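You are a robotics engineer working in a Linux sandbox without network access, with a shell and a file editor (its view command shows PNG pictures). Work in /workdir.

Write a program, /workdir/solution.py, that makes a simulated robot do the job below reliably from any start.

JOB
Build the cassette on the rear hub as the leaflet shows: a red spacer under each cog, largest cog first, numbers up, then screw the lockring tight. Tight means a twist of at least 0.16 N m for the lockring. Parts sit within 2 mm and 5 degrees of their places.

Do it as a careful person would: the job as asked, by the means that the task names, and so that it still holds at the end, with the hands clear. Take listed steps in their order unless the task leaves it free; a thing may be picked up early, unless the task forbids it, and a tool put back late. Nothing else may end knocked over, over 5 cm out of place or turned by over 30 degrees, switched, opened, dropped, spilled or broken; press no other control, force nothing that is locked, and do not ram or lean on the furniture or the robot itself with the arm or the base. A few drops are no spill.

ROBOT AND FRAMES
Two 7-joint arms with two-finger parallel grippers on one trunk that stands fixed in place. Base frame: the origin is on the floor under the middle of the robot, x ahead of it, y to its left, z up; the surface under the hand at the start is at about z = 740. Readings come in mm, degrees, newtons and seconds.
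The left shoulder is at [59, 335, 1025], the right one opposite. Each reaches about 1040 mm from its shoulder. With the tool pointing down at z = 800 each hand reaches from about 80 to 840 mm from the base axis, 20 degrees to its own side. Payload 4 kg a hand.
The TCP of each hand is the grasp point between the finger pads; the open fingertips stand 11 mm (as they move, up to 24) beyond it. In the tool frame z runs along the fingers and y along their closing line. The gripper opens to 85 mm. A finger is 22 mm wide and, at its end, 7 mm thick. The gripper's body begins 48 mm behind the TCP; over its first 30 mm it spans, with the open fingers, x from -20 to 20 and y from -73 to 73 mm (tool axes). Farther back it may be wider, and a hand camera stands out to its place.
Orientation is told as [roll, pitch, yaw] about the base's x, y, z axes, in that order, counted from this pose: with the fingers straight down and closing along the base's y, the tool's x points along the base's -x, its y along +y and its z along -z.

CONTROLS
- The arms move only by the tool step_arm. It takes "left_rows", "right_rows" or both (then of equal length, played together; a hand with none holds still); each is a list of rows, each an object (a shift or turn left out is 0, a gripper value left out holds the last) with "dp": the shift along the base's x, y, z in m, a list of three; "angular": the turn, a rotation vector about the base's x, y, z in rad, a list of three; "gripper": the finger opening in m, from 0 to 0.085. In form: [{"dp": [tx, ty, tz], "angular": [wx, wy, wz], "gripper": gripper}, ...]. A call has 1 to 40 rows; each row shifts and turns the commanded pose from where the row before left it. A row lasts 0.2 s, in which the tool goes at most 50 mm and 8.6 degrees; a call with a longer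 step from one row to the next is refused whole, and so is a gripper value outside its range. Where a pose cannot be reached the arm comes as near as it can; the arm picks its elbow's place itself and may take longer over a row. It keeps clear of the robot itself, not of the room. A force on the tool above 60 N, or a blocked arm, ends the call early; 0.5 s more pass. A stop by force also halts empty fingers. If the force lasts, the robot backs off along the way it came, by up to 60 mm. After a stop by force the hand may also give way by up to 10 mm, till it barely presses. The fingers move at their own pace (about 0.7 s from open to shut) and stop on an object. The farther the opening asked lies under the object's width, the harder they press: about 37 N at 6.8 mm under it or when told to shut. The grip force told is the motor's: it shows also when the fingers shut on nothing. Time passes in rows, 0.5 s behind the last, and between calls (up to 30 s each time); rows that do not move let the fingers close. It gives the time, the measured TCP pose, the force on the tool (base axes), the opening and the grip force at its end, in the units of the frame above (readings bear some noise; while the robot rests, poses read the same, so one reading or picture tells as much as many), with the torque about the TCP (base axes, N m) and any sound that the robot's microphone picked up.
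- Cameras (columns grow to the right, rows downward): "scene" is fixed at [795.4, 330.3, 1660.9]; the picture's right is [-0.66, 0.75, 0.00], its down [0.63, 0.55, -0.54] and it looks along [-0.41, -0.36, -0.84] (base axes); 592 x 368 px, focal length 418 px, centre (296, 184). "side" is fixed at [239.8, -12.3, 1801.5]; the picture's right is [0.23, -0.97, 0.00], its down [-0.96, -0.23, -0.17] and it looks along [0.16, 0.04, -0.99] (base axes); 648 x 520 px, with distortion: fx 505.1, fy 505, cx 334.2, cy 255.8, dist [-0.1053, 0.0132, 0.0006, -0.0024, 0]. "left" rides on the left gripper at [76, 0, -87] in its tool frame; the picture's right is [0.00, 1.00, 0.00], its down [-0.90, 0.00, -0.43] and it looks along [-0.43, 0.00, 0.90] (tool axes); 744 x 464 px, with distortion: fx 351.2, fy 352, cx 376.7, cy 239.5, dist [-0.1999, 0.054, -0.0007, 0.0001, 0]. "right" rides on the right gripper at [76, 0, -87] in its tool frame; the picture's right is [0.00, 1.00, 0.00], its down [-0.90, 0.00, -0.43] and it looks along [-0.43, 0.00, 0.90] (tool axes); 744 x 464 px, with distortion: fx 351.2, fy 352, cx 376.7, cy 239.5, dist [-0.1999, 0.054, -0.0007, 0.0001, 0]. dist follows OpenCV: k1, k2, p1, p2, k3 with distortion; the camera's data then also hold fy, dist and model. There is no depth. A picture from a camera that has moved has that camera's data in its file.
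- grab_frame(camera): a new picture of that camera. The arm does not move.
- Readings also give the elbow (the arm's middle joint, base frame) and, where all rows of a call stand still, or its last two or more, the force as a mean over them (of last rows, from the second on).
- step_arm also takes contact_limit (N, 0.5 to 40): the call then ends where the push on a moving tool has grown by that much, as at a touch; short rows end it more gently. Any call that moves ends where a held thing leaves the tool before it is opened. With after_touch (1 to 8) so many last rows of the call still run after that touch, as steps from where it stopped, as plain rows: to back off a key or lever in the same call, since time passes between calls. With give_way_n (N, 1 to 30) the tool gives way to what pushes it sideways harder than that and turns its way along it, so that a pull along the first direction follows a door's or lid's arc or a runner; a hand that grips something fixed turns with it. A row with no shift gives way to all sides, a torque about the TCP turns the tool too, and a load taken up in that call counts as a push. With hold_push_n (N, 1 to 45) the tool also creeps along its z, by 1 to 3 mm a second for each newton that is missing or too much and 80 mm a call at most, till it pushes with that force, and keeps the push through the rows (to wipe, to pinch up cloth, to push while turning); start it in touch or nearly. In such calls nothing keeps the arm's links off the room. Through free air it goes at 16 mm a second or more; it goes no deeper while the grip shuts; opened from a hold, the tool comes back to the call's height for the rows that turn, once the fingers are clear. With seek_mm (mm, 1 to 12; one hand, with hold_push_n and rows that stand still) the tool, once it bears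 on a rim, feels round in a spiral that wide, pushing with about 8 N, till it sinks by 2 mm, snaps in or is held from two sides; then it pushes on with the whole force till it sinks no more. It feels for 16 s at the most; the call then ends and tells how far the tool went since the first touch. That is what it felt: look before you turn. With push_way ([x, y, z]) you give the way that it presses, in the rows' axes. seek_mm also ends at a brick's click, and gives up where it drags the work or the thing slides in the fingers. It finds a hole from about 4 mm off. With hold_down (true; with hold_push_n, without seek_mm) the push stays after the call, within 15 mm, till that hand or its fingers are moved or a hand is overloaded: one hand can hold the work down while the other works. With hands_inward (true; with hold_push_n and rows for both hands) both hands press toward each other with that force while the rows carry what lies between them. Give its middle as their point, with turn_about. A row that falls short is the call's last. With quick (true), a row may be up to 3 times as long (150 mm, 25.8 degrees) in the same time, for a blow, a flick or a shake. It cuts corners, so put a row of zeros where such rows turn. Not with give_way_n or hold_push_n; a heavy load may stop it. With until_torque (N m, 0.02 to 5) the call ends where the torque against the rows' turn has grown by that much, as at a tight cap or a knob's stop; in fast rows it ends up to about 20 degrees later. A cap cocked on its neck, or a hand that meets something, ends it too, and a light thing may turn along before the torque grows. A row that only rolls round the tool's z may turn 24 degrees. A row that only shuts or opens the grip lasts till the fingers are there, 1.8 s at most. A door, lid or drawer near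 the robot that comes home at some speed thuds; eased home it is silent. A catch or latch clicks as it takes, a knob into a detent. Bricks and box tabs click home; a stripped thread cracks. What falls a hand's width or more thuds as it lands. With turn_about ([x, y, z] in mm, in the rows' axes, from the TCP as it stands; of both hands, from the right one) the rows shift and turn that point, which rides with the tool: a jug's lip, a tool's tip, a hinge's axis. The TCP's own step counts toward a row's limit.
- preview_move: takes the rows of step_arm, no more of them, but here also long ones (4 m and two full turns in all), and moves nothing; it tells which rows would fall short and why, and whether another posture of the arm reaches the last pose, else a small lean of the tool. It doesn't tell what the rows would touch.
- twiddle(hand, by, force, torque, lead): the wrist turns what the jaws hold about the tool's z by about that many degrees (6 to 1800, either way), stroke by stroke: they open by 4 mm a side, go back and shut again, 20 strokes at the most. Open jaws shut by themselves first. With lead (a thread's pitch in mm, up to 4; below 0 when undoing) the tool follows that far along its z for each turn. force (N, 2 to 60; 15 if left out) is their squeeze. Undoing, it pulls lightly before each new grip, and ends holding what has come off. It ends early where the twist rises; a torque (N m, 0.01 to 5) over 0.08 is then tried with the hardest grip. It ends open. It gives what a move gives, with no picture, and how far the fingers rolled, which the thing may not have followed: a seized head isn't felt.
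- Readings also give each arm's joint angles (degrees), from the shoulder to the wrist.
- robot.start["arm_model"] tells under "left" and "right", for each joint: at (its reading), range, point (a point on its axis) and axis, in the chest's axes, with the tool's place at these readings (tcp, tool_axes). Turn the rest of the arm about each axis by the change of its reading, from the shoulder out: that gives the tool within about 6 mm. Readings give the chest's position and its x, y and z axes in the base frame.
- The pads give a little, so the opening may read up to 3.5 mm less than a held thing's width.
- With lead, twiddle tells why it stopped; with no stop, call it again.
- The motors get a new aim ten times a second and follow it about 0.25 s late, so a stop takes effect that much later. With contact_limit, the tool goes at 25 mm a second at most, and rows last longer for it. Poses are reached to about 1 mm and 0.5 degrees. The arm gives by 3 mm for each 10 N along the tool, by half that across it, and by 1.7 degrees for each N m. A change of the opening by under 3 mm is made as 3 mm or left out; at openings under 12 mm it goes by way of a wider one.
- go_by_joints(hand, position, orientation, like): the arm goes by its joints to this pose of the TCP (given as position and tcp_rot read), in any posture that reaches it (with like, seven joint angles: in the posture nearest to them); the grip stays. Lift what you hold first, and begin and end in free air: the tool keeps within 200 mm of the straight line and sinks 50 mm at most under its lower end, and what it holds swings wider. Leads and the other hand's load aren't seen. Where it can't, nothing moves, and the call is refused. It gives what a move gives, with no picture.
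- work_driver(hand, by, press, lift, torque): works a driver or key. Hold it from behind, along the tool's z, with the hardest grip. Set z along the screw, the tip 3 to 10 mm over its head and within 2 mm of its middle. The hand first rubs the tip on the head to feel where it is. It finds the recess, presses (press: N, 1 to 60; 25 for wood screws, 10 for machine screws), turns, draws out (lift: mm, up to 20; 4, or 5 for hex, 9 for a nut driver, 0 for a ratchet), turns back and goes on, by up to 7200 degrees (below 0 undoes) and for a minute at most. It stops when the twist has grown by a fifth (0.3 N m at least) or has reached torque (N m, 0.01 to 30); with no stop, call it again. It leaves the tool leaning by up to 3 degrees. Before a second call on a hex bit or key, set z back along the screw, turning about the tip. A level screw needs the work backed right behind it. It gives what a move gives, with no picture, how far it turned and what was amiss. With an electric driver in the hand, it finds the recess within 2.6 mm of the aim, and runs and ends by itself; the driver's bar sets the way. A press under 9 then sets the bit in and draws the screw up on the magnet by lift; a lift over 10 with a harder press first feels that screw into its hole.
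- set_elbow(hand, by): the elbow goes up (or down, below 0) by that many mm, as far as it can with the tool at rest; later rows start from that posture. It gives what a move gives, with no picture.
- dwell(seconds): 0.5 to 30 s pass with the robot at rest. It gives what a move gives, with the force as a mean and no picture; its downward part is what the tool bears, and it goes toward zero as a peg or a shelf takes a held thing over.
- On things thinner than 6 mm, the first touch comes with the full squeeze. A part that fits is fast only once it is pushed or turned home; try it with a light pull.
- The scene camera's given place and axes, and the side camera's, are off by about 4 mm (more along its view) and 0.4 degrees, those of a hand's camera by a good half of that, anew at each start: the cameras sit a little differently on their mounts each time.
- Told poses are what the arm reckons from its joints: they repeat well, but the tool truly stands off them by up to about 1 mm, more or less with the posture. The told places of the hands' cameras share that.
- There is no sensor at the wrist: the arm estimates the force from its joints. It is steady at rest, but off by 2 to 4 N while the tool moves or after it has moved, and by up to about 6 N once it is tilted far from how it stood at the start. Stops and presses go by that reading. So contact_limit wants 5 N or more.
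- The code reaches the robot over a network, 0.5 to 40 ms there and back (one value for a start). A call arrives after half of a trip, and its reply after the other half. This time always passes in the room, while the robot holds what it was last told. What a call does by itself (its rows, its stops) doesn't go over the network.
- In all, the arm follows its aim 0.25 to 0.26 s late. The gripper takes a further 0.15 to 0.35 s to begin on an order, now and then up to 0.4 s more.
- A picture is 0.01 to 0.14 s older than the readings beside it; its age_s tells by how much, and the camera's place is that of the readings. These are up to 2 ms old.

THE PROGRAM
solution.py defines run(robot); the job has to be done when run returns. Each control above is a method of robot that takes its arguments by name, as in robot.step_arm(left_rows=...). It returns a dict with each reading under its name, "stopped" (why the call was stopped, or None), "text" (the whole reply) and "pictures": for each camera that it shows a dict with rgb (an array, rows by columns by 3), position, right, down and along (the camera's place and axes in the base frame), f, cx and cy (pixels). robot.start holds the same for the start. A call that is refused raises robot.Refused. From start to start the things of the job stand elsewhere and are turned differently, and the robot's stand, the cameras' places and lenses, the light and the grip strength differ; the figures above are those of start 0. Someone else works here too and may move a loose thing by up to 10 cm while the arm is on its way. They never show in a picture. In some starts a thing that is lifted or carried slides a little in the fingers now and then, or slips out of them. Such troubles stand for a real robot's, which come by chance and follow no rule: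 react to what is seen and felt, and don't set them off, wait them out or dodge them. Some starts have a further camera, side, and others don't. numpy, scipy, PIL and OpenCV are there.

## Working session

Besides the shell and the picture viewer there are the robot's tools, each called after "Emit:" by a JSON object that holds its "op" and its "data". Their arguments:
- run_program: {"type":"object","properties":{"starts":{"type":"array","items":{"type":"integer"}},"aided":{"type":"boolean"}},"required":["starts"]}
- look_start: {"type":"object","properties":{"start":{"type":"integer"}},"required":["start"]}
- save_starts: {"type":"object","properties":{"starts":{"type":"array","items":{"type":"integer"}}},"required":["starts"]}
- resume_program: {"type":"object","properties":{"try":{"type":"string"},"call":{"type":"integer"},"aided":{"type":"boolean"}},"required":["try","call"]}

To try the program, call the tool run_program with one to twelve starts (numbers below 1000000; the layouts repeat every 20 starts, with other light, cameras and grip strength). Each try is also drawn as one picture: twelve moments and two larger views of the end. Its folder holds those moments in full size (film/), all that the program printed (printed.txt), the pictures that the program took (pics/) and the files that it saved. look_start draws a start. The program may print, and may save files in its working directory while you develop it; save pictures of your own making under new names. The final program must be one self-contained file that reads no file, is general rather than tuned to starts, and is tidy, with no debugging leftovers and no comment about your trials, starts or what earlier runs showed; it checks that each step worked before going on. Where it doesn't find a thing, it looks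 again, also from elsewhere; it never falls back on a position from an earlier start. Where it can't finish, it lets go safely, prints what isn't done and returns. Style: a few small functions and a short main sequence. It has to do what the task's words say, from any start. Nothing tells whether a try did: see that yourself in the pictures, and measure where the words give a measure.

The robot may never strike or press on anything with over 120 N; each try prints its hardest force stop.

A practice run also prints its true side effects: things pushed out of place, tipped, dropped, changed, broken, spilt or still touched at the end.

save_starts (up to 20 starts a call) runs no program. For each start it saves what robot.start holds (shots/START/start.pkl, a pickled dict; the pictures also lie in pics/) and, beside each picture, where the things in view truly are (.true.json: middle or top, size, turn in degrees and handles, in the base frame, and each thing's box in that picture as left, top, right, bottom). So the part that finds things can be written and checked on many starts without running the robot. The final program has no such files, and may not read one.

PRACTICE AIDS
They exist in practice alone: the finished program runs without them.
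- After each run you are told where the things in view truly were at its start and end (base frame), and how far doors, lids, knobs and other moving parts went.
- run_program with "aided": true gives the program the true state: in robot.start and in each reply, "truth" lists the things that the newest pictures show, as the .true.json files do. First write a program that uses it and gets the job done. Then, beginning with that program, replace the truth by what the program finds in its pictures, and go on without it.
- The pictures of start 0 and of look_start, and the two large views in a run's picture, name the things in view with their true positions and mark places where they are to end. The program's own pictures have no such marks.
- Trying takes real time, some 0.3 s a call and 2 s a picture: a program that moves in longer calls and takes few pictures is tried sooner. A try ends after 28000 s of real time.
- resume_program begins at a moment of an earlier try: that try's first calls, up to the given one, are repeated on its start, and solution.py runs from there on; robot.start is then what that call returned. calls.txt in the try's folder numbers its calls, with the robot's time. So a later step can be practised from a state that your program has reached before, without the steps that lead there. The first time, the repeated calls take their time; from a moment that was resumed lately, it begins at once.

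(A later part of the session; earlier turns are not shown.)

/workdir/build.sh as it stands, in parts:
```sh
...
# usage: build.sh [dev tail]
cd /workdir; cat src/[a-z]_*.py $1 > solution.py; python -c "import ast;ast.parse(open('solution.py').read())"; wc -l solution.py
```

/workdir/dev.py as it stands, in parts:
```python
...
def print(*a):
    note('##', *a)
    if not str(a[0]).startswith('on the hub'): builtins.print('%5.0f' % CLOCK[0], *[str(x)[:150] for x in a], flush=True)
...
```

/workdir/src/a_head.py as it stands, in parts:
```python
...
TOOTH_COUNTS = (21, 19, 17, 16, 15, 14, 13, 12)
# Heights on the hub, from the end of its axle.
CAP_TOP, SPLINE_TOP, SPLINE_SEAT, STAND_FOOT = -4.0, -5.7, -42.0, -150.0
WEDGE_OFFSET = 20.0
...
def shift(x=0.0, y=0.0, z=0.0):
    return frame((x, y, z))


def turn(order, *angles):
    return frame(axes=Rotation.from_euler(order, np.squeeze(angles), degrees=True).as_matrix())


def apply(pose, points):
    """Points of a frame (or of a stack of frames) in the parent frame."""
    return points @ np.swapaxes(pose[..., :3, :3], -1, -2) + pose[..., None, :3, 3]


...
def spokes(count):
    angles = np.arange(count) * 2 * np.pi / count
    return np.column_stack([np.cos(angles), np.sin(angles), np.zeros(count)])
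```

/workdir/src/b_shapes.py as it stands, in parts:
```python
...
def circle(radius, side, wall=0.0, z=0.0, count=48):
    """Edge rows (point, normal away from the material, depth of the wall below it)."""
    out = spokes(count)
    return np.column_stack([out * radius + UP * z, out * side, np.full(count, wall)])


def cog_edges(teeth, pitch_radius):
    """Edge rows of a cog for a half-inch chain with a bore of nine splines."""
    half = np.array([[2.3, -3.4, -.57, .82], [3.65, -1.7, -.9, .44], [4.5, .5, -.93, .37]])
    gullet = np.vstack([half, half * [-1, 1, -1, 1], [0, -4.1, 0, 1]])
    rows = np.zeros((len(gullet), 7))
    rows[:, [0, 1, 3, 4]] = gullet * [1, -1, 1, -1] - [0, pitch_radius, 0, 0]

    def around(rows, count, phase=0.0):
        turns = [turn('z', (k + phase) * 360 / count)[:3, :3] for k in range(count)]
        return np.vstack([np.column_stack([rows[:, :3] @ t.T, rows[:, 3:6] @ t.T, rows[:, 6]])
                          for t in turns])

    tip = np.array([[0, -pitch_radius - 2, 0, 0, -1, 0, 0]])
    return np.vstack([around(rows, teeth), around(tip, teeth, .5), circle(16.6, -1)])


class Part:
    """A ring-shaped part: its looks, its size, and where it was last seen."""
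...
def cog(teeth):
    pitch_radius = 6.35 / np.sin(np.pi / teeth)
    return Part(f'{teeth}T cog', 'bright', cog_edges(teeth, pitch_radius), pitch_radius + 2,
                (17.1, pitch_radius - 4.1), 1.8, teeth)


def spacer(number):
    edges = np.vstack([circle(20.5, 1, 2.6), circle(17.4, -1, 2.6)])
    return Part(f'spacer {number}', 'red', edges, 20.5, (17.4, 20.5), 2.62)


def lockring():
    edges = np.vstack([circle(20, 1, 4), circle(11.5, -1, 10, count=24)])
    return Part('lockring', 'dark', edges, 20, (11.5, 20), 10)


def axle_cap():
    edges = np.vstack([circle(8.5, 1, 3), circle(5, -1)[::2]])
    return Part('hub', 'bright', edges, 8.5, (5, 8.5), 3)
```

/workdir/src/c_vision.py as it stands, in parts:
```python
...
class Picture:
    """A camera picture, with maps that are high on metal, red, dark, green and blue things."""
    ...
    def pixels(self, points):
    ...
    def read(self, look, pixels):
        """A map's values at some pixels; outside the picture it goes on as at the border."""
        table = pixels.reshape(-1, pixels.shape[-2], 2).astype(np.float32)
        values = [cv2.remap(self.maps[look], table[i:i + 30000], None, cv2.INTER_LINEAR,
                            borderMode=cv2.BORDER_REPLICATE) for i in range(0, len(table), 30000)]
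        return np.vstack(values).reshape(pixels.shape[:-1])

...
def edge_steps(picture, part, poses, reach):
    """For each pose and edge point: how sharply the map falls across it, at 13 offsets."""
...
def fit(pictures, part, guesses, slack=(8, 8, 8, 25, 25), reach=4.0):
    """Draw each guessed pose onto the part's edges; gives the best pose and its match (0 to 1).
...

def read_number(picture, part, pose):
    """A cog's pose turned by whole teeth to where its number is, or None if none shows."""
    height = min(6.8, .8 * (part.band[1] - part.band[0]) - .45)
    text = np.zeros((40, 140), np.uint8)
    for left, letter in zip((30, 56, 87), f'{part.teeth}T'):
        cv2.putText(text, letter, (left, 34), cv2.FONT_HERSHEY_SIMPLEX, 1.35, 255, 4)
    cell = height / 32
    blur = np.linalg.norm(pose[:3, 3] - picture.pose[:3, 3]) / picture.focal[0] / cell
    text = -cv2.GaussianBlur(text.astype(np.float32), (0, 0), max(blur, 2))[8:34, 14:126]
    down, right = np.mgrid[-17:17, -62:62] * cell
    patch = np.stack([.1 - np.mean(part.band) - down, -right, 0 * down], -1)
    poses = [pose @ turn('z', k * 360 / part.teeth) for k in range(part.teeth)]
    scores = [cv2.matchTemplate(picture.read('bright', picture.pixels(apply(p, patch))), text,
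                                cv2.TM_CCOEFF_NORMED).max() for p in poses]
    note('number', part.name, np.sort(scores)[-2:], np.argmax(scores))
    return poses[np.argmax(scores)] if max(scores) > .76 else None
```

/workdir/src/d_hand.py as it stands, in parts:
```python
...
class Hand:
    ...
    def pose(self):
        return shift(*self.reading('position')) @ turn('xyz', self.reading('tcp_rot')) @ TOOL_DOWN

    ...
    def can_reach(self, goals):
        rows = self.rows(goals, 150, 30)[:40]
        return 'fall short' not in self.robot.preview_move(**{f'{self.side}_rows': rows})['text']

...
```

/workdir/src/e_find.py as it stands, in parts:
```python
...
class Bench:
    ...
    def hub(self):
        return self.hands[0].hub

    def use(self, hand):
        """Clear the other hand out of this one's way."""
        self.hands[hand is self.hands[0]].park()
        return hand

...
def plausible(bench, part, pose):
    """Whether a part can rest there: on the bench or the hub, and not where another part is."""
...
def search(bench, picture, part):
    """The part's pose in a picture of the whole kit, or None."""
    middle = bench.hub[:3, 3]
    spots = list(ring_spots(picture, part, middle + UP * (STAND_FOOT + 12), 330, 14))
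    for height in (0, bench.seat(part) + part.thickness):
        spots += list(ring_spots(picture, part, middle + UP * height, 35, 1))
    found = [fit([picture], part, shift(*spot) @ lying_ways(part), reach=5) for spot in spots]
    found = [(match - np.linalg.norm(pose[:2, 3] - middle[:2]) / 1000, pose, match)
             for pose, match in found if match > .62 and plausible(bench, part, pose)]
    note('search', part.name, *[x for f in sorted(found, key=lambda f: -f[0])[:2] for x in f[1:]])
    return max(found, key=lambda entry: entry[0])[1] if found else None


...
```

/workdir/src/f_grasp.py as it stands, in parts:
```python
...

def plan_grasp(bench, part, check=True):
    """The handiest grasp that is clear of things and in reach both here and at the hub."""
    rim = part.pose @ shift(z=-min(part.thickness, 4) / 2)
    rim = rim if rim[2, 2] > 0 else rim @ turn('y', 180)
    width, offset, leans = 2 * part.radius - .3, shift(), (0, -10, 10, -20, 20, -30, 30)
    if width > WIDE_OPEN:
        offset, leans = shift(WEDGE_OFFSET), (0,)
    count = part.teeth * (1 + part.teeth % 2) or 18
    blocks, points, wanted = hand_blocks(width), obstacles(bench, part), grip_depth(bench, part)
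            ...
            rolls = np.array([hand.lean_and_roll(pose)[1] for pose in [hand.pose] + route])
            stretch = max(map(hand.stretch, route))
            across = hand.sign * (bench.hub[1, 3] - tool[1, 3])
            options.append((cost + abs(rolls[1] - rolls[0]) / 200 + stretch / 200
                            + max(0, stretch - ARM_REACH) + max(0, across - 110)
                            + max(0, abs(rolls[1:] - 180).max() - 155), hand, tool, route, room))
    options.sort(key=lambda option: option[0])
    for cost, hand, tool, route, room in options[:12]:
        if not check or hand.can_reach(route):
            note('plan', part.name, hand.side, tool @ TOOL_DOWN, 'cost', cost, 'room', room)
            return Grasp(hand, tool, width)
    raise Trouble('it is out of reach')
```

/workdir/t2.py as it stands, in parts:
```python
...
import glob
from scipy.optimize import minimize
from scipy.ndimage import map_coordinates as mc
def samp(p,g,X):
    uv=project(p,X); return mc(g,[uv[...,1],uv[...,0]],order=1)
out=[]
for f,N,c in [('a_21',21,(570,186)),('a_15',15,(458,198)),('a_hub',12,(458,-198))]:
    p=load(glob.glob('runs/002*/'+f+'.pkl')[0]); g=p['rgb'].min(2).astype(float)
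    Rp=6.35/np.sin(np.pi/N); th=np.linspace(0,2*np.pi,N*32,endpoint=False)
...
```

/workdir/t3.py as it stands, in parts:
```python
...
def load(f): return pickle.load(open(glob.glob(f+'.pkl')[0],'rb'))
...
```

```bash
cd /workdir; grep -v "number\|search" runs/026_start40/log.txt | cut -c1-250 | head -90
```

```text
    4 p1 cap [525.3, 2.2, 890.0]/[0.0, 0.0, 0.0] 1.0
    6 p2 cap [526.5, 2.5, 890.0]/[0.0, -0.0, 0.0] 0.99
    7 p3 cap [525.5, 2.4, 890.0]/[0.0, 0.0, -0.0] 0.75
   12 p4 cap [523.8, 0.8, 890.0]/[0.0, -0.0, -0.0] 0.63
   13 p5 cap [523.7, 0.9, 890.0]/[0.0, -0.0, -0.0] 1.0
   18 p6 cap [524.0, 3.2, 890.0]/[-0.0, 0.0, 0.0] 0.68
   18 p6 calibration [524.32, 1.9, 891.89, -0.89, -2.44, -1.15, -0.13, 0.11, -0.05] [0.46, 0.93, -0.25, -0.28, 0.03, 0.05, -0.26, -0.03, 0.0, -0.07, 0.15, -0.41]
   24 p6 calibration [524.32, 1.9, 895.02, -0.9, -1.14, -3.83, -0.14, 0.11, -0.05] [-0.05, 0.46, 0.92, -0.25, -0.47, 0.04, 0.16, -0.2, 0.06, 0.03, -0.15, 0.06, -0.31]
   30 p7 cap [524.8, 1.0, 891.0]/[-0.0, 0.0, -0.0] 1.0
   31 p8 cap [526.0, 1.2, 891.0]/[-0.0, -0.0, 0.0] 1.0
   32 p9 cap [523.8, 0.9, 891.0]/[-0.0, 0.0, -0.0] 0.8
   37 p10 cap [525.5, -0.4, 891.0]/[-0.0, -0.0, -0.0] 0.74
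   38 p11 cap [525.1, 0.1, 891.0]/[-0.0, -0.0, -0.0] 1.0
   43 p12 cap [524.9, 1.7, 891.0]/[0.0, 0.0, 0.0] 0.76
   43 p12 calibration [524.88, 0.58, 890.16, -0.6, -1.33, -0.69, 0.08, 0.07, -0.06] [-0.04, -0.09, -0.21, -0.03, 0.1, -0.06, -0.22, 0.17, 0.25, -0.08, 0.2, -0.02]
   49 p12 calibration [524.89, 0.6, 894.62, -0.55, 0.53, -4.44, 0.06, 0.05, -0.05] [-0.07, -0.03, -0.18, -0.18, -0.3, 0.08, 0.18, -0.29, 0.23, 0.21, -0.13, 0.28, 0.14]
   85 p14 stock [524.9, 0.6, 894.6]/[0.0, 0.0, -0.0] [442.0, 0.3, 756.0]/[-0.3, 0.3, -0.0] [566.6, 185.0, 766.8]/[0.1, -0.2, -0.0] [373.8, 0.2, 755.1]/[-0.8, 0.3, -0.0] [630.5, 90.2, 767.0]/[-0.0, -0.3, -0.0] [373.7, 69.6, 756.1]/[-1.3, 1.4, -0.0] [5
   85 p14 preview left hand would fall short: row 4, 5, 6, 7 (row 4: the arm would meet the other arm; short by 74.0 mm and 0.0 degrees; no clear posture reaches the last pose from here; it does with the tool turned by
   85 p14 preview left hand would fall short: row 3, 4, 5, 6, 7 (row 3: the arm would meet the other arm; short by 27.0 mm and 3.0 degrees; another posture of the arm reaches the last pose)
   85 p14 plan spacer 1 right [439.7, 0.3, 767.7]/[-0.3, -9.7, 0.0] cost 4.81 room 3.61
   88 p16 examine spacer 1 [441.9, 1.4, 756.2]/[0.2, -0.4, 0.1] 1.0 [np.float32(1.0), np.float32(1.0)] TRUE cassette  [442.0, 0.0, 755.0] -90.0 0
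   88 p16 plan spacer 1 right [441.8, 1.4, 768.1]/[0.2, -0.4, 0.1] cost 4.25 room 1.71
   95 p16 picked [441.7, 1.2, 768.1]/[0.2, -0.5, 0.4] 40.9 [1.3, 0.3, 1.1]
  103 p17 load [-0.4, 0.5, 0.6]/[-0.1, 0.9, 0.0] 0.93
  103 p17 cap [524.1, 2.2, 891.0]/[0.0, 0.0, -0.0] 0.61
  106 p17 aim [-0.0, -0.2, -1.7]/[-0.2, -0.1, -0.4]
  107 p17 depth 4.65 [2.3, -0.4, -0.5]
  111 p17 down 33.15 [0.4, -0.4, -36.2]/[0.3, 0.1, 0.1]
  114 p18 seated [-0.3, -0.3, 1.2]/[-0.3, -1.1, 0.0] 0.6
  114 p18 ## on the hub: spacer 1 114.3
  114 p18 preview left hand would fall short: row 6 (row 6: the arm would meet the other arm; short by 100.0 mm and 0.0 degrees; no clear posture reaches the last pose from here; it does with the tool turned by [-6.0, 
  114 p18 preview left hand would fall short: row 6 (row 6: the arm would meet the other arm; short by 98.0 mm and 0.0 degrees; no clear posture reaches the last pose from here; it does with the tool turned by [-8.0, 1
  114 p18 preview left hand would fall short: row 6 (row 6: the arm would meet the other arm; short by 103.0 mm and 0.0 degrees; no clear posture reaches the last pose from here; it does with the tool turned by [-4.0, 
  114 p18 preview left hand would fall short: row 6 (row 6: the arm would meet the other arm; short by 96.0 mm and 0.0 degrees; no clear posture reaches the last pose from here; it does with the tool turned by [-10.0, 
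  114 p18 preview left hand would fall short: row 6 (row 6: the arm would meet the other arm; short by 95.0 mm and 0.0 degrees; no clear posture reaches the last pose from here; it does with the tool turned by [-12.0, 
  114 p18 preview left hand would fall short: row 6 (row 6: the arm would meet the other arm; short by 95.0 mm and 0.0 degrees; no clear posture reaches the last pose from here; it does with the tool turned by [-13.0, 
  114 p18 preview left hand would fall short: row 6 (row 6: the arm would meet the other arm; short by 95.0 mm and 0.0 degrees; no clear posture reaches the last pose from here; it does with the tool turned by [-14.0, 
  114 p18 preview left hand would fall short: row 6 (row 6: the arm would meet the other arm; short by 95.0 mm and 0.0 degrees; no clear posture reaches the last pose from here; it does with the tool turned by [-25.0, 
  114 p18 preview left hand would fall short: row 6 (row 6: the arm would meet the other arm; short by 95.0 mm and 0.0 degrees; no clear posture reaches the last pose from here; it does with the tool turned by [-2.0, -
  114 p18 preview left hand would fall short: row 6 (row 6: the arm would meet the other arm; short by 96.0 mm and 0.0 degrees; no clear posture reaches the last pose from here; it does with the tool turned by [2.0, -3
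  114 p18 preview left hand would fall short: row 7 (row 7: the arm would meet the other arm; short by 96.0 mm and 0.0 degrees; no clear posture reaches the last pose from here; it does with the tool turned by [7.0, -2
  114 p18 preview left hand would fall short: row 7 (row 7: the arm would meet the other arm; short by 99.0 mm and 0.0 degrees; no clear posture reaches the last pose from here; it does with the tool turned by [-12.0, 
  114 p18 ## 21T cog: it is out of reach
  125 p20 plan 21T cog left [584.4, 193.5, 768.6]/[0.1, -0.1, 25.8] cost 3.12 room 11.23
  131 p22 examine 21T cog [569.1, 186.2, 763.5]/[-0.1, 0.0, -0.0] 1.0 [np.float32(1.0), np.float32(1.0)] TRUE twenty-on [570.0, 186.0, 761.0] -90.0 0
  131 p22 plan 21T cog left [587.1, 194.9, 765.0]/[-0.1, 0.1, 25.7] cost 3.11 room 9.79
  141 p22 picked [586.9, 194.4, 767.1]/[-0.3, -0.0, 25.4] 86.8 [4.7, -0.2, 0.8]
  150 p23 load [-1.3, -0.3, 0.0]/[0.4, 0.8, -2.1] 0.89
  150 p23 cap [524.9, 0.8, 890.6]/[-0.0, 0.0, -0.0] 0.72
  153 p23 aim [0.5, 0.8, -2.6]/[0.2, -0.4, 0.1]
  155 p23 depth 4.18 [0.5, 0.5, 0.3]
  158 p23 down 32.88 [-0.8, -0.6, -36.8]/[-0.1, 0.1, 0.0]
  164 p24 seated [-0.2, -0.3, 1.8]/[-0.1, 0.2, -0.5] 0.89
  164 p24 NOT SEATED
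  164 p24 ## on the hub: 21T cog 163.7
  164 p24 plan spacer 2 left [373.9, 0.4, 767.1]/[-0.8, 2.2, 20.0] cost 3.42 room 3.6
  167 p26 examine spacer 2 [373.4, 0.4, 757.9]/[-0.3, 1.2, -0.0] 1.0 [np.float32(1.0), np.float32(1.0)] TRUE cassette  [374.0, 0.0, 755.0] -90.0 0
  167 p26 preview right hand would fall short: row 3, 4, 5, 6, 7 (row 3: the arm would meet the other arm; short by 113.0 mm and 13.0 degrees; another posture of the arm reaches the last pose)
  167 p26 preview right hand would fall short: row 3, 4, 5, 6, 7 (row 3: the arm would meet the other arm; short by 110.0 mm and 7.0 degrees; another posture of the arm reaches the last pose)
  167 p26 plan spacer 2 left [373.6, 0.4, 769.8]/[0.2, 1.2, 20.0] cost 3.53 room 3.22
  174 p26 picked [373.5, -0.1, 770.1]/[0.3, 0.9, 19.8] 40.9 [1.1, -0.8, -0.2]
  182 p27 load [0.3, 0.5, -0.3]/[0.3, -0.7, -0.0] 0.97
  182 p27 cap [525.1, 0.8, 890.6]/[-0.0, 0.0, -0.0] 0.74
  185 p27 aim [0.0, 0.5, -2.3]/[-0.1, -0.0, -0.3]
  186 p27 depth 3.77 [0.9, -0.3, -0.3]
  190 p27 down 25.37 [-0.4, 0.1, -28.4]/[-0.1, -0.0, 0.2]
  193 p28 seated [-0.3, -0.1, 0.2]/[1.1, -1.4, -0.0] 0.59
  193 p28 ## on the hub: spacer 2 192.6
  193 p28 plan 19T cog left [629.6, 90.1, 771.4]/[-0.0, -0.2, 19.0] cost 3.38 room 4.2
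  196 p30 examine 19T cog [633.7, 90.4, 763.4]/[0.0, 0.0, 0.0] 1.0 [np.float32(1.0), np.float32(0.99962425)] TRUE nineteen- [635.0, 90.0, 761.0] -90.0 0
  196 p30 plan 19T cog left [633.7, 90.4, 766.5]/[0.0, 0.0, 19.0] cost 3.33 room 7.0
  205 p30 picked [634.0, 90.1, 766.8]/[-0.4, 0.1, 19.2] 80.9 [0.2, -0.2, 1.9]
  213 p31 load [0.2, 0.4, -0.8]/[1.6, -3.7, -0.0] 0.76
  213 p31 cap [525.1, 1.0, 890.6]/[-0.0, 0.0, -0.0] 0.69
  215 p32 load [0.3, 0.0, -0.3]/[0.1, 0.5, 0.1] 0.86
  215 p32 cap [525.2, 0.8, 890.6]/[-0.0, 0.0, -0.0] 0.72
  218 p32 aim [0.2, -0.1, -2.8]/[-0.1, -0.4, 0.1]
  220 p32 depth -0.12 [0.9, 0.3, 0.3]
  223 p32 sought 25.37 [-0.3, -0.1, -29.3]/[1.1, -0.2, 0.1]
  225 p32 down 25.47 [-0.3, -0.1, -29.4]/[1.1, -0.2, 0.1]
  228 p33 seated [-1.2, -0.4, 2.3]/[0.2, -0.1, -0.3] 0.75
  228 p33 NOT SEATED
  228 p33 ## on the hub: 19T cog 227.5
  228 p33 plan spacer 3 left [373.4, 69.7, 766.9]/[-1.4, -0.1, 20.0] cost 3.37 room 3.61
  231 p35 examine spacer 3 [373.7, 69.6, 756.4]/[0.7, -0.6, 0.1] 1.0 [np.float32(1.0), np.float32(1.0)] TRUE cassette  [374.0, 69.0, 755.0] -90.0 0
  231 p35 plan spacer 3 left [373.6, 69.5, 768.3]/[0.4, -0.8, 20.1] cost 3.36 room 3.53
  238 p35 picked [373.3, 68.9, 769.0]/[0.3, -1.0, 19.7] 40.9 [0.9, -0.5, -1.2]
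  245 p36 load [0.4, 0.2, 0.6]/[-0.5, 1.5, -0.1] 0.97
  245 p36 cap [525.2, 0.7, 890.6]/[-0.0, 0.0, -0.0] 0.75
  248 p36 aim [0.9, 0.3, -2.0]/[0.1, 0.0, 0.0]
```

```bash
cd /workdir; grep -v "number\|preview" runs/026_start40/log.txt | cut -c1-220 | sed -n '/ 2[5-8][0-9] p/p' | grep -v "search spacer" | head -20; ls runs/026_start40/pics | head -8; cat runs/026_start40/pics/$(ls runs/026_start40/pics | grep json | sed -n 12p) | head -c 900
```

```text
  252 p36 down 19.8 [0.2, 0.2, -22.9]/[0.2, -0.1, -0.1]
  255 p37 seated [-0.3, -0.1, -0.5]/[0.8, -1.2, -0.0] 0.6
  255 p37 ## on the hub: spacer 3 255.0
  255 p37 ## 17T cog: it is out of reach
  257 p38 search 17T cog [567.0, -185.4, 763.6]/[0.4, 4.5, 18.2] 0.83 [633.8, -87.6, 761.1]/[-1.4, -1.3, 0.4] 0.71
  263 p39 plan 17T cog right [567.4, -185.3, 769.3]/[-2.0, 4.0, -13.7] cost 4.41 room 1.87
  266 p41 examine 17T cog [566.7, -187.4, 756.0]/[-8.0, -12.4, 4.4] 0.56 [np.float32(0.60757446), np.float32(0.521584)] TRUE sixteen-t [568.0, -190.0, 761.0] -90.0 0
  266 p41 ## 17T cog: it is not where it was seen
  272 p42 search 17T cog [568.2, -187.2, 761.6]/[0.1, 4.5, 18.3] 0.83 [633.3, -87.2, 762.3]/[-1.1, -1.1, 21.7] 0.71
  278 p43 plan 17T cog right [568.6, -187.0, 767.3]/[-3.0, 3.4, -24.1] cost 4.4 room 1.8
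  281 p45 examine 17T cog [566.4, -188.0, 756.5]/[-4.5, -11.5, 5.1] 0.55 [np.float32(0.5737474), np.float32(0.52159667)] TRUE sixteen-t [568.0, -190.0, 761.0] -90.0 0
  281 p45 ## 17T cog: it is not where it was seen
  287 p46 search 17T cog [567.4, -185.8, 763.9]/[0.8, 3.8, 18.3] 0.83 [563.6, -187.8, 764.9]/[3.8, -0.8, 7.7] 0.83
000_left.json
000_left.png
000_right.json
000_right.png
000_scene.json
000_scene.png
000_side.json
000_side.png
{"position": [509.4, -0.2, 1031.6], "right": [-0.0752, 0.9972, 0.0029], "down": [0.8993, 0.0666, 0.4322], "along": [0.4308, 0.0351, -0.9018], "f": 351.2, "cx": 376.7, "cy": 239.5, "fy": 352.0, "dist": [-0.1999, 0.054, -0.0007, 0.0001, 0], "model": "radial", "age_s": 0.023}
```

```bash
cd /workdir; cat > dv.py <<'E'
import sys,glob,pickle,time,json,re
exec(''.join(open(f).read() for f in sorted(glob.glob('src/[a-z]_*.py'))))
np.set_printoptions(precision=2,suppress=True,linewidth=170)
def note(*a): pass
def desc(T): return '%s/%s'%(np.round(T[:3,3],2),np.round(Rotation.from_matrix(T[:3,:3]).as_euler('xyz',degrees=True),1))
class Run:
    def __init__(s,name):
        s.d=glob.glob('runs/'+name)[0]; s.files=[f for f in sorted(glob.glob(s.d+'/pics/*.png'),key=lambda f:int(f.split('/')[-1].split('_')[0])) if not f.split('/')[-1].startswith('000_')]
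        s.log=open(s.d+'/log.txt').read().split('\n'); s.mount={}; s.hub={}
        for l in s.log:
            if ' calibration ' in l:
                v=np.array(json.loads(l[l.index('['):l.index(']')+1])); side=s.side(int(l.split()[1][1:])); s.mount[side]=shift(*v[3:6])@turn('xyz',v[6:]); s.hub[side]=shift(*v[:3])
    def side(s,n): return s.files[n-1].split('_')[-1][:-4]
    def shot(s,n):
        f=s.files[n-1]; j=json.load(open(f[:-4]+'.json')); j={k:np.array(v) if isinstance(v,list) else v for k,v in j.items()}; j['rgb']=cv2.imread(f)[:,:,::-1].copy(); return j
    def pic(s,n):
        p=Picture(s.shot(n),s.mount.get(s.side(n),np.eye(4))); p.shot=s.shot(n); return p
def draw(pic,part,pose,size=300,zoom=.65):
    _,_,pts,_,_=edge_steps(pic,part,pose[None],1)
    uv=pic.pixels(pts[0]); c=(uv.max(0)+uv.min(0))/2; h=(uv.max(0)-uv.min(0)).max()*zoom; s=size/2/h
    M=np.array([[s,0,size/2-c[0]*s],[0,s,size/2-c[1]*s]])
    im=cv2.warpAffine((255*(pic.shot['rgb']/255)**.7).astype(np.uint8)[:,:,::-1].copy(),M,(size,size),flags=cv2.INTER_CUBIC)
    for q in (uv-c)*s+size/2: cv2.circle(im,tuple(np.round(q*8).astype(int)),8,(255,0,255),-1,cv2.LINE_AA,3)
    return im
def sheet(ims,f,cols=5):
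    ims=list(ims)
    while len(ims)%cols: ims.append(ims[0]*0)
    cv2.imwrite(f,np.vstack([np.hstack(ims[i:i+cols]) for i in range(0,len(ims),cols)]))
def offsets_at(p,part,pose,reach=1.2):
    steps,off,*_=edge_steps(p,part,pose[None],reach); sh=np.maximum(steps[0],1e-4)**3
    return sh@off/sh.sum(-1),steps[0].max(-1)
XY={21:(570,186),19:(635,90),17:(635,-88),16:(568,-190),15:(458,198),14:(462,103),13:(462,-103),12:(458,-198)}
E
cat > t8.py <<'E'
from dv import *
r=Run('026*')
for n in (3,4,9,10,15,16,21,22,29,30):
    p=r.pic(n); hub=r.hub[r.side(n)]
    for N in TOOTH_COUNTS:
        c=cog(N); T0=shift(XY[N][0],XY[N][1],hub[2,3]-894+761.8)
        T,m=fit([p],c,[T0])
        if m<.97: continue
        d=np.linalg.norm(T[:3,3]-p.pose[:3,3]); d0=np.linalg.norm(T0[:3,3]-p.pose[:3,3])
        T2=T.copy(); T2[:3,3]=p.pose[:3,3]+(T[:3,3]-p.pose[:3,3])*(T0[2,3]-p.pose[2,3])/(T[2,3]-p.pose[2,3])
        o,s=offsets_at(p,c,T2); g=o[:7*N].reshape(N,7).mean(0)
        print(n,N,'d %.0f scale %.4f'%(d,np.linalg.norm(T2[:3,3]-p.pose[:3,3])/d),T2[:2,3]-XY[N],'gullet',np.r_[g[6],(g[:3]+g[3:6])/2],'tip %.2f bore %.2f'%(o[7*N:8*N].mean(),o[8*N:].mean()))
ims=[]
for n in range(1,13):
    p=r.pic(n); T=r.hub[r.side(n)]@shift(z=CAP_TOP); ims.append(draw(p,axle_cap(),T,250,1.1))
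sheet(ims,'v/a.png',6)
E
python t8.py
```

```text
3 21 d 336 scale 1.0069 [-2.    0.79] gullet [0.36 0.38 0.33 0.24] tip 0.57 bore 0.05
3 16 d 345 scale 1.0088 [-1.09  3.01] gullet [0.43 0.46 0.39 0.27] tip 0.56 bore 0.07
3 15 d 321 scale 1.0102 [-1.34  0.55] gullet [0.41 0.42 0.4  0.28] tip 0.70 bore 0.07
3 14 d 276 scale 1.0105 [-1.14  1.1 ] gullet [0.38 0.39 0.37 0.26] tip 0.69 bore 0.07
3 13 d 281 scale 1.0102 [-0.62  2.2 ] gullet [0.43 0.44 0.4  0.33] tip 0.75 bore 0.14
3 12 d 329 scale 1.0103 [-0.37  2.72] gullet [0.42 0.46 0.42 0.29] tip 0.73 bore 0.12
4 17 d 296 scale 1.0085 [-1.17  2.92] gullet [0.35 0.38 0.36 0.26] tip 0.66 bore 0.06
4 16 d 350 scale 1.0090 [-0.57  3.43] gullet [0.52 0.58 0.53 0.36] tip 0.74 bore 0.19
4 15 d 326 scale 1.0098 [-0.83  0.93] gullet [0.34 0.4  0.42 0.3 ] tip 0.58 bore 0.02
4 14 d 293 scale 1.0104 [-0.61  1.49] gullet [0.27 0.35 0.45 0.26] tip 0.74 bore 0.04
4 13 d 324 scale 1.0080 [-0.16  2.69] gullet [0.45 0.57 0.5  0.37] tip 0.68 bore 0.22
9 21 d 343 scale 1.0109 [-1.15 -0.23] gullet [0.65 0.64 0.55 0.42] tip 0.82 bore 0.08
9 16 d 339 scale 1.0121 [-1.03  0.96] gullet [0.62 0.65 0.56 0.42] tip 0.77 bore 0.11
9 15 d 328 scale 1.0139 [-0.77 -0.08] gullet [0.66 0.68 0.61 0.46] tip 0.92 bore 0.14
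9 14 d 281 scale 1.0140 [-0.75  0.17] gullet [0.59 0.64 0.54 0.44] tip 0.93 bore 0.15
9 13 d 277 scale 1.0145 [-0.68  0.65] gullet [0.6  0.63 0.54 0.39] tip 0.91 bore 0.14
9 12 d 322 scale 1.0138 [-0.64  0.87] gullet [0.62 0.65 0.57 0.45] tip 0.93 bore 0.20
10 21 d 347 scale 1.0092 [ 0.19 -0.15] gullet [0.69 0.7  0.66 0.5 ] tip 0.81 bore 0.21
10 19 d 297 scale 1.0112 [-0.03  0.22] gullet [0.52 0.56 0.48 0.35] tip 0.82 bore 0.07
10 14 d 323 scale 1.0126 [0.67 0.01] gullet [0.69 0.77 0.69 0.53] tip 0.79 bore 0.24
10 12 d 327 scale 1.0136 [0.59 0.94] gullet [0.49 0.7  0.56 0.33] tip 0.80 bore 0.12
15 19 d 412 scale 1.0069 [-2.9   1.21] gullet [0.39 0.45 0.41 0.25] tip 0.23 bore 0.04
15 15 d 347 scale 1.0092 [-1.78  0.36] gullet [0.38 0.4  0.36 0.22] tip 0.61 bore 0.04
15 14 d 305 scale 1.0124 [-1.61  0.96] gullet [0.43 0.45 0.38 0.24] tip 0.67 bore -0.01
15 13 d 306 scale 1.0106 [-1.16  2.17] gullet [0.41 0.42 0.41 0.27] tip 0.68 bore 0.06
15 12 d 346 scale 1.0108 [-0.92  2.69] gullet [0.44 0.45 0.39 0.27] tip 0.64 bore 0.06
16 14 d 208 scale 1.0062 [-1.82  0.39] gullet [0.19 0.24 0.29 0.11] tip 0.53 bore 0.09
16 13 d 207 scale 1.0048 [-1.52  2.5 ] gullet [0.16 0.21 0.24 0.16] tip 0.47 bore 0.11
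16 12 d 264 scale 1.0046 [-1.27  3.46] gullet [0.11 0.16 0.23 0.12] tip 0.39 bore 0.11
21 21 d 271 scale 1.0116 [-0.71  0.58] gullet [0.54 0.55 0.45 0.36] tip 0.83 bore 0.01
21 19 d 297 scale 1.0119 [-0.95  0.82] gullet [0.53 0.54 0.48 0.36] tip 0.83 bore 0.02
21 17 d 377 scale 1.0122 [-0.92  1.45] gullet [0.47 0.52 0.46 0.33] tip 0.75 bore -0.02
22 21 d 162 scale 1.0094 [-0.52  0.3 ] gullet [0.27 0.31 0.26 0.16] tip 0.64 bore -0.06
22 19 d 204 scale 1.0085 [-0.86  0.61] gullet [0.32 0.35 0.31 0.19] tip 0.64 bore 0.06
29 19 d 276 scale 1.0123 [-0.87  0.51] gullet [0.53 0.55 0.47 0.34] tip 0.82 bore 0.01
29 17 d 312 scale 1.0130 [-0.77  1.02] gullet [0.54 0.57 0.49 0.37] tip 0.85 bore 0.03
30 19 d 173 scale 1.0096 [-0.79  0.52] gullet [0.28 0.31 0.26 0.17] tip 0.64 bore -0.02
```

View /workdir/v/a.png

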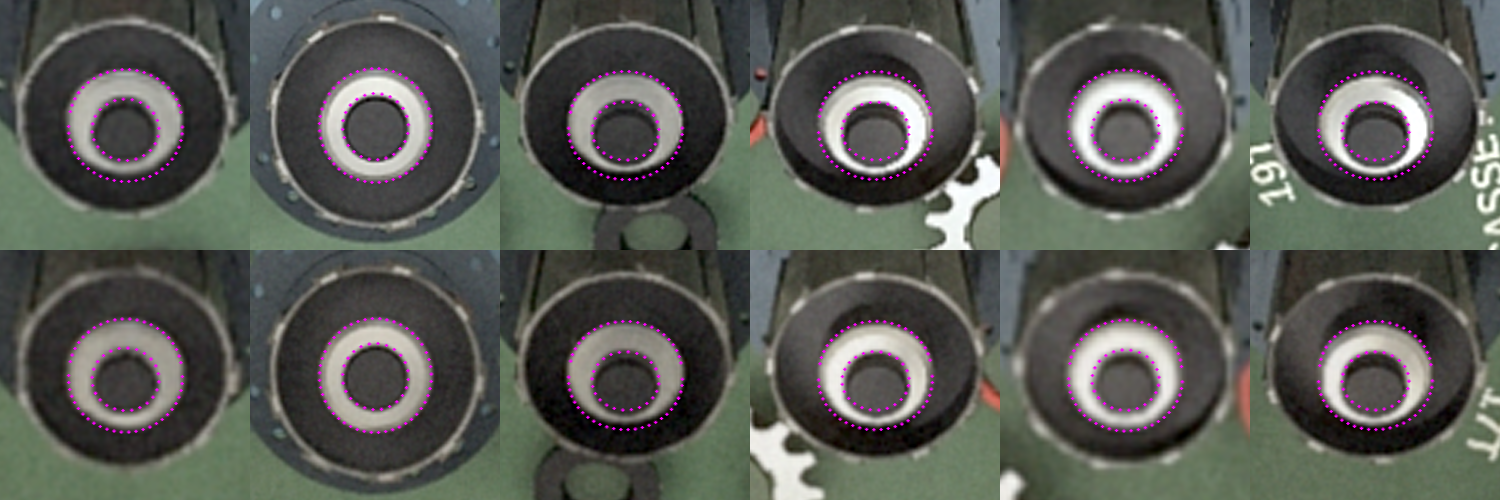

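```bash
cd /workdir; cat > t9.py <<'E'
from dv import *
r=Run('026*')
rim=Part('rim','bright',circle(15.2,-1),15,(1,2),1)
ims=[]; data=[]
for side,ns in (('right',range(1,7)),('left',range(7,13))):
    hub=r.hub[side]; obs=[]; pics={}
    for n in ns:
        p=r.pic(n); pics[n]=p; T,m=fit([p],rim,[hub@shift(z=SPLINE_TOP)],(3,3,.01,.01,.01),1.5); obs.append((n,-1,p.pixels(T[:3,3]))); data.append((p,T))
        print(n,T[:3,3],m,offsets_at(p,rim,T)[0].mean())
        for i,N in enumerate(TOOTH_COUNTS):
            T,m=fit([p],cog(N),[shift(*XY[N],763)])
            if m>.97: obs.append((n,i,p.pixels(T[:3,3])))
    def res(v):
        M=shift(*v[3:6])@turn('xyz',v[6:9]); e=[v[3:6]/10,v[6:9]/.5,[(v[2]-hub[2,3]-SPLINE_TOP)/.01],(v[10:]-np.array([XY[N] for N in TOOTH_COUNTS]).ravel())/50]
        for n,i,px in obs:
            p=pics[n]; p.pose=p.told@M
            e.append((p.pixels(v[:3] if i<0 else np.r_[v[10+2*i:12+2*i],v[9]])-px)/.5)
        return np.concatenate(e)
    v=least_squares(res,np.r_[hub[:3,3],np.zeros(6),762,np.array([XY[N] for N in TOOTH_COUNTS]).ravel()]).x
    print(side,v[:9],'cog z rel axle',v[9]-hub[2,3],'xy',v[10:]-np.array([XY[N] for N in TOOTH_COUNTS]).ravel(),'rms',res(v)[23:].std()*.5)
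    for n in ns:
        for i,N in enumerate(TOOTH_COUNTS):
            if (n,i) in [(a,b) for a,b,_ in obs] and N in (21,14,13):
                p=pics[n]; c=cog(N); T,m=fit([p],c,[shift(*v[10+2*i:12+2*i],v[9])],(3,3,.001,.01,.01)); o,s=offsets_at(p,c,T); g=o[:7*N].reshape(N,7).mean(0)
                print('  ',n,N,'gullet',np.r_[g[6],(g[:3]+g[3:6])/2],'tip %.2f bore %.2f'%(o[7*N:8*N].mean(),o[8*N:].mean()))
def cap(v): return Part('c','bright',np.vstack([circle(v[0],1,v[1],v[2]),circle(v[3],-1,v[4],v[2])]),8,(5,8),1)
v=np.array([8.1,2.5,2.4,5,-3.])
for it in range(8):
    def res(v):
        e=[]
        for p,T in data:
            o,s=offsets_at(p,cap(v),T,1.0); w=np.clip(s/.3,0,1); e.append((o-np.median(o))*w)
        return np.concatenate(e)
    v=least_squares(res,v,loss='cauchy',f_scale=.2,diff_step=.02).x
print('cap',v,res(v).std())
for p,T in data: ims.append(draw(p,cap(v),T,250,1.1)); T2,m=fit([p],cap(v),[T],(4,4,.01,.01,.01),2.5); print((np.linalg.inv(p.pose)@T2)[:3,3]-(np.linalg.inv(p.pose)@T)[:3,3],m)
sheet(ims,'v/a.png',6)
E
python t9.py
```

```text
1 [523.53   1.78 889.32] 1.0 0.1887152251624732
2 [524.19   1.9  889.32] 1.0 -0.0010961046149278789
3 [523.52   1.95 889.32] 1.0 0.09763477937721392
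4 [524.76   2.21 889.32] 0.9942196 0.07413072967318325
5 [524.65   2.13 889.32] 0.96178454 0.22225469725129313
6 [524.06   1.42 889.32] 1.0 0.05175139353241583
right [524.18   1.88 889.32  -1.02  -0.86  -5.15  -0.2    0.15  -0.02] cog z rel axle -132.00282872983098 xy [-1.27  1.88 -1.2   1.97 -0.81  2.22 -0.61  2.17 -1.27  1.5  -1.03  1.67 -0.66  1.87 -0.38  2.01] rms 0.11458991533964724
   1 21 gullet [0.65 0.66 0.52 0.34] tip 0.87 bore -0.07
   1 14 gullet [0.59 0.61 0.51 0.38] tip 0.87 bore 0.03
   1 13 gullet [0.65 0.65 0.53 0.46] tip 0.99 bore 0.12
   2 21 gullet [0.54 0.55 0.43 0.32] tip 0.87 bore -0.09
   3 21 gullet [0.61 0.59 0.44 0.33] tip 0.86 bore -0.07
   3 14 gullet [0.52 0.51 0.42 0.31] tip 0.87 bore -0.02
   3 13 gullet [0.55 0.54 0.44 0.37] tip 0.90 bore 0.05
   4 14 gullet [0.4  0.45 0.5  0.29] tip 0.87 bore -0.04
   4 13 gullet [0.67 0.74 0.59 0.44] tip 0.97 bore 0.05
   5 14 gullet [0.6  0.66 0.53 0.47] tip 0.89 bore -0.02
   5 13 gullet [0.82 0.88 0.76 0.63] tip 1.05 bore 0.12
   6 21 gullet [0.82 0.81 0.64 0.45] tip 0.99 bore -0.05
   6 14 gullet [0.71 0.76 0.61 0.46] tip 1.03 bore 0.02
7 [524.49   0.57 888.92] 0.9970742 0.2489151046889216
8 [524.74   0.59 888.92] 1.0 -0.041388807200482255
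9 [524.08   0.47 888.92] 1.0 0.09038830970936045
10 [525.37   0.16 888.92] 1.0 0.1089630644372231
11 [525.25   0.3  888.92] 0.99553186 0.2575264196596792
12 [524.47   1.16 888.92] 0.9612622 0.1095082965932311
left [524.78   0.57 888.92  -0.66   0.9   -5.55   0.01   0.11  -0.1 ] cog z rel axle -132.7735169747341 xy [-0.36  1.45  0.04  1.21  0.28  0.51  0.17  0.09 -0.87  1.5  -0.57  0.93 -0.31  0.22 -0.13 -0.18] rms 0.1410316978385539
   7 21 gullet [1.01 1.01 0.8  0.57] tip 1.15 bore -0.03
   7 14 gullet [0.93 0.92 0.78 0.63] tip 1.27 bore 0.10
   7 13 gullet [0.86 0.85 0.68 0.56] tip 1.19 bore 0.09
   8 21 gullet [0.96 0.9  0.7  0.54] tip 1.24 bore -0.09
   9 21 gullet [0.98 0.91 0.72 0.53] tip 1.19 bore -0.06
   9 14 gullet [0.8  0.8  0.63 0.5 ] tip 1.17 bore 0.02
   9 13 gullet [0.76 0.76 0.61 0.44] tip 1.11 bore 0.03
   10 21 gullet [1.01 0.97 0.81 0.61] tip 1.18 bore 0.07
   10 14 gullet [0.95 0.98 0.81 0.62] tip 1.09 bore 0.06
   11 21 gullet [1.18 1.18 0.96 0.75] tip 1.26 bore 0.22
   11 14 gullet [1.15 1.16 0.99 0.78] tip 1.25 bore 0.25
   11 13 gullet [0.85 0.83 0.65 0.65] tip 1.14 bore 0.01
   12 13 gullet [0.99 0.98 0.83 0.68] tip 1.34 bore 0.16
cap [ 5.99 -0.47  3.67  6.64 -1.77] 0.02280154290166911
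[ 0.05 -0.01 -0.01] 0.0
[ 0.02 -0.14 -0.07] 0.0
[ 0.02 -0.12 -0.06] 0.0022724685
[-0.01 -0.08 -0.04] 0.0
[ 0.01 -0.02 -0.01] 0.0
[ 0.01 -0.07 -0.04] 0.0
[0.06 0.06 0.03] 0.0
[0.01 0.01 0.  ] 0.0
[ 0.03 -0.03 -0.02] 0.0002630883
[0.1  0.08 0.04] 0.0
[0.09 0.05 0.03] 0.0
[0.09 0.05 0.03] 0.0
```

View /workdir/v/a.png

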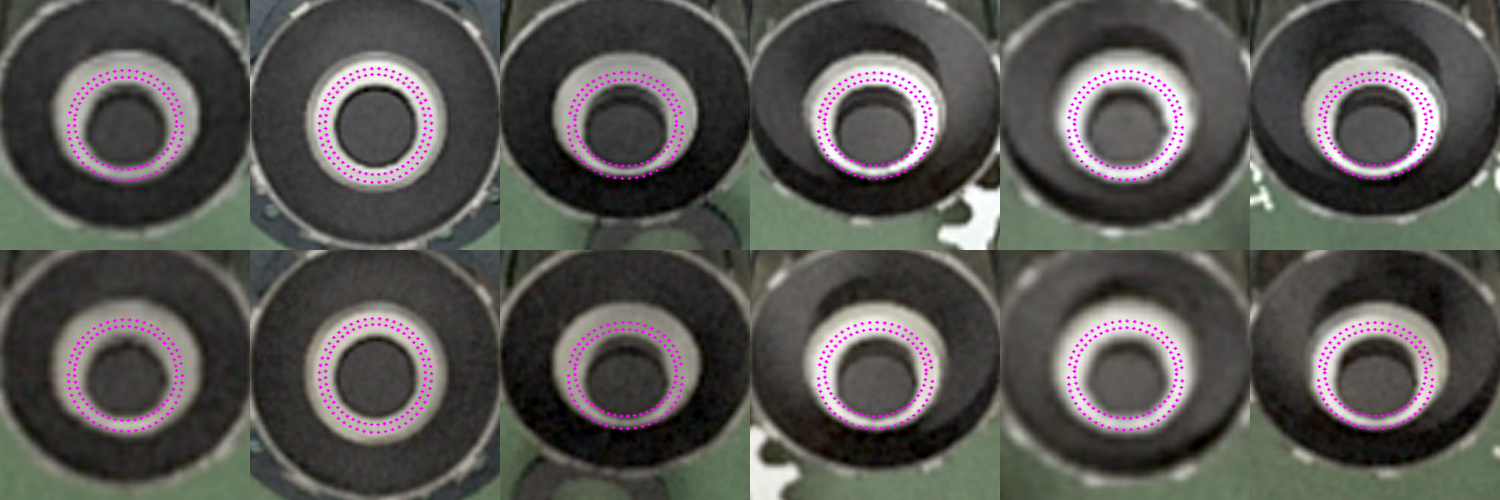

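```bash
cd /workdir; python - <<'E'
s=open('src/b_shapes.py').read()
s=s.replace("[[2.3, -3.4, -.57, .82], [3.65, -1.7, -.9, .44], [4.5, .5, -.93, .37]]","[[2.2, -3.25, -.57, .82], [3.55, -1.65, -.9, .44], [4.5, .5, -.93, .37]]").replace("[0, -4.1, 0, 1]","[0, -3.9, 0, 1]").replace("-pitch_radius - 2, 0","-pitch_radius - 2.5, 0").replace("circle(16.6, -1)","circle(16.85, -1)")
open('src/b_shapes.py','w').write(s)
s=open('t9.py').read()
i=s.index("    for n in ns:\n        for i,N in enumerate(TOOTH_COUNTS):\n            if (n,i)"); j=s.index("def cap(v)")
s=s[:i]+'''    r.mount[side]=shift(*v[3:6])@turn('xyz',v[6:9]); zz[side]=v[9]
'''+s[j:]
s=s.replace("ims=[]; data=[]","ims=[]; data=[]; zz={}").replace("        print(n,T[:3,3],m,offsets_at(p,rim,T)[0].mean())\n","")
i=s.index("v=np.array([8.1"); j=s.index("for p,T in data: ims")
s=s[:i]+'''from scipy.optimize import minimize
data=[(p,fit([p],rim,[T],(3,3,.01,.01,.01),1.5)[0]) for p,T in data]
def E(v): return -sum(np.sqrt(np.clip(edge_steps(p,cap(v),T[None],.5)[0][0,:,6],0,None)).mean() for p,T in data)
v=np.array([8.1,2.5,2.4,5,-3.])
for k in range(3): v=minimize(E,v,method='Nelder-Mead',options=dict(initial_simplex=v+np.vstack([np.zeros(5),.4*np.eye(5)]))).x
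print('cap',v)
'''+s[j:]+'''
for n in (13,15,16,21,22,29,30):
    p=r.pic(n); o=[]
    for N in TOOTH_COUNTS:
        T,m=fit([p],cog(N),[shift(*XY[N],762)])
        if m>.97: o.append('%d:%.0f %.1f'%(N,np.linalg.norm(T[:3,3]-p.pose[:3,3]),T[2,3]-zz[r.side(n)]))
    for c,xy in [(spacer(0),(374,y)) for y in (0,69,-69,138)]+[(lockring(),(642,0))]:
        z=zz[r.side(n)]-761.8+(756.6 if c.look=='red' else 759); T,m=fit([p],c,[shift(*xy,z)])
        if m>.8: o.append('%s:%.0f %.1f (%.2f)'%(c.look,np.linalg.norm(T[:3,3]-p.pose[:3,3]),T[2,3]-z,m))
    print(n,o)
'''
open('t9.py','w').write(s)
E
python t9.py
```

```text
right [524.18   1.88 889.32  -1.02  -0.86  -5.15  -0.2    0.15  -0.02] cog z rel axle -132.00096347956787 xy [-1.28  1.88 -1.2   1.97 -0.81  2.23 -0.61  2.17 -1.27  1.5  -1.03  1.68 -0.66  1.88 -0.38  2.  ] rms 0.11466743088671438
left [524.78   0.57 888.92  -0.66   0.9   -5.55   0.01   0.11  -0.1 ] cog z rel axle -132.7718720304648 xy [-0.36  1.45  0.04  1.21  0.28  0.51  0.17  0.09 -0.87  1.49 -0.57  0.93 -0.31  0.22 -0.12 -0.18] rms 0.140693407172415
cap [ 8.37  1.64  1.96  4.65 -3.36]
[ 0.03 -0.04 -0.02] 1.0
[0.06 0.14 0.07] 1.0
[ 0.   -0.03 -0.02] 1.0
[-0.04 -0.04 -0.02] 1.0
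[-0.05 -0.03 -0.01] 1.0
[-0.12 -0.02 -0.01] 1.0
[-0.01  0.04  0.02] 1.0
[0.04 0.17 0.08] 1.0
[ 0.07 -0.   -0.  ] 1.0
[0.05 0.08 0.04] 1.0
[-0.06  0.02  0.01] 1.0
[0.13 0.07 0.04] 1.0
13 ['21:452 3.2', '19:471 3.6', '16:506 2.8', '15:416 3.6', '14:398 3.3', '13:433 2.7', '12:477 2.9', 'red:399 -0.7 (1.00)', 'red:392 0.5 (1.00)', 'red:418 -1.7 (1.00)', 'red:399 -0.4 (1.00)', 'dark:491 -4.7 (0.99)']
15 ['19:416 0.7', '15:351 0.6', '14:309 1.1', '13:310 0.4', '12:351 0.3', 'red:268 -1.1 (1.00)', 'red:277 -1.4 (1.00)', 'red:277 -1.5 (1.00)', 'red:302 -1.4 (1.00)']
16 ['14:211 0.3', '13:210 -0.2', '12:267 -0.3', 'red:145 0.0 (1.00)', 'red:161 0.4 (1.00)', 'red:160 0.2 (1.00)', 'red:201 0.3 (1.00)']
21 ['21:274 2.2', '19:300 2.0', '17:381 1.9', 'dark:345 -4.9 (0.89)']
22 ['21:163 1.7', '19:206 1.4']
29 ['19:279 2.1', '17:316 2.0', 'dark:301 -9.0 (0.89)']
30 ['19:175 1.6', 'dark:193 -1.4 (0.82)']
```

View /workdir/v/a.png

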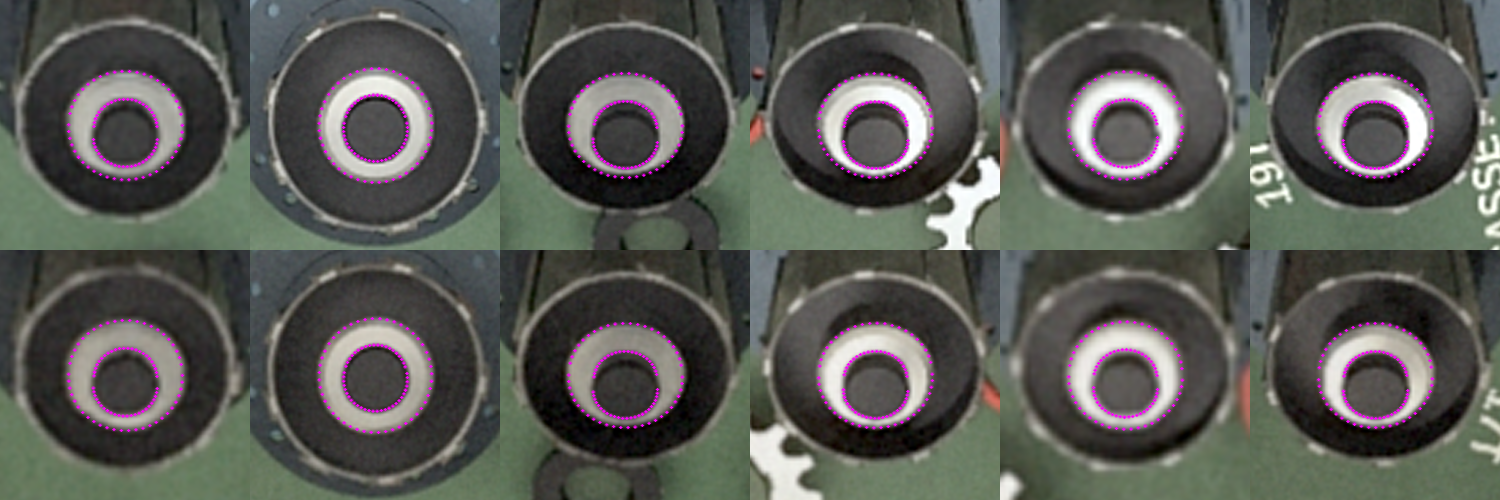

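```bash
cd /workdir; python - <<'E'
def sub(f,*pairs):
    s=open(f).read()
    for a,b in zip(pairs[::2],pairs[1::2]):
        assert a in s,(f,a); s=s.replace(a,b)
    open(f,'w').write(s)
open('ed.py','w').write('''def sub(f,*pairs):
    f=__import__('glob').glob('/workdir/src/'+f+'_*.py')[0] if len(f)==1 else f
    s=open(f).read()
    for a,b in zip(pairs[::2],pairs[1::2]):
        assert s.count(a)==1,(f,s.count(a),a); s=s.replace(a,b)
    open(f,'w').write(s)
def between(f,a,b,new):
    f=__import__('glob').glob('/workdir/src/'+f+'_*.py')[0]
    s=open(f).read(); i=s.index(a); j=s.index(b,i) if b else len(s)
    open(f,'w').write(s[:i]+new+s[j:])
''')
sub('src/a_head.py',"= -4.0, -5.7","= -3.75, -5.7")
sub('src/b_shapes.py',"np.vstack([circle(8.5, 1, 3), circle(5, -1)[::2]])","np.vstack([circle(8.3, 1, 1.65), circle(4.7, -1, -3.4)])")
sub('src/c_vision.py',"def read_number(",'''def teeth_agree(picture, part, pose):
    """Whether a count of the teeth round the rim fits the part."""
    rim = picture.read('bright', picture.pixels(apply(pose, spokes(160) * (part.radius - 2.5))))
    return not part.teeth or 10 + np.argmax(abs(np.fft.rfft(rim))[10:24]) == part.teeth


def read_number(''')
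sub('src/e_find.py',"for pose, match in found if match > .62 and plausible(bench, part, pose)]","for pose, match in found\n             if match > .62 and plausible(bench, part, pose) and teeth_agree(picture, part, pose)]")
sub('src/f_grasp.py',"if not check or hand.can_reach(route):","if bench.use(hand).can_reach(route):",", check=True","")
E
./build.sh dev.py
```

```text
877 solution.py
```

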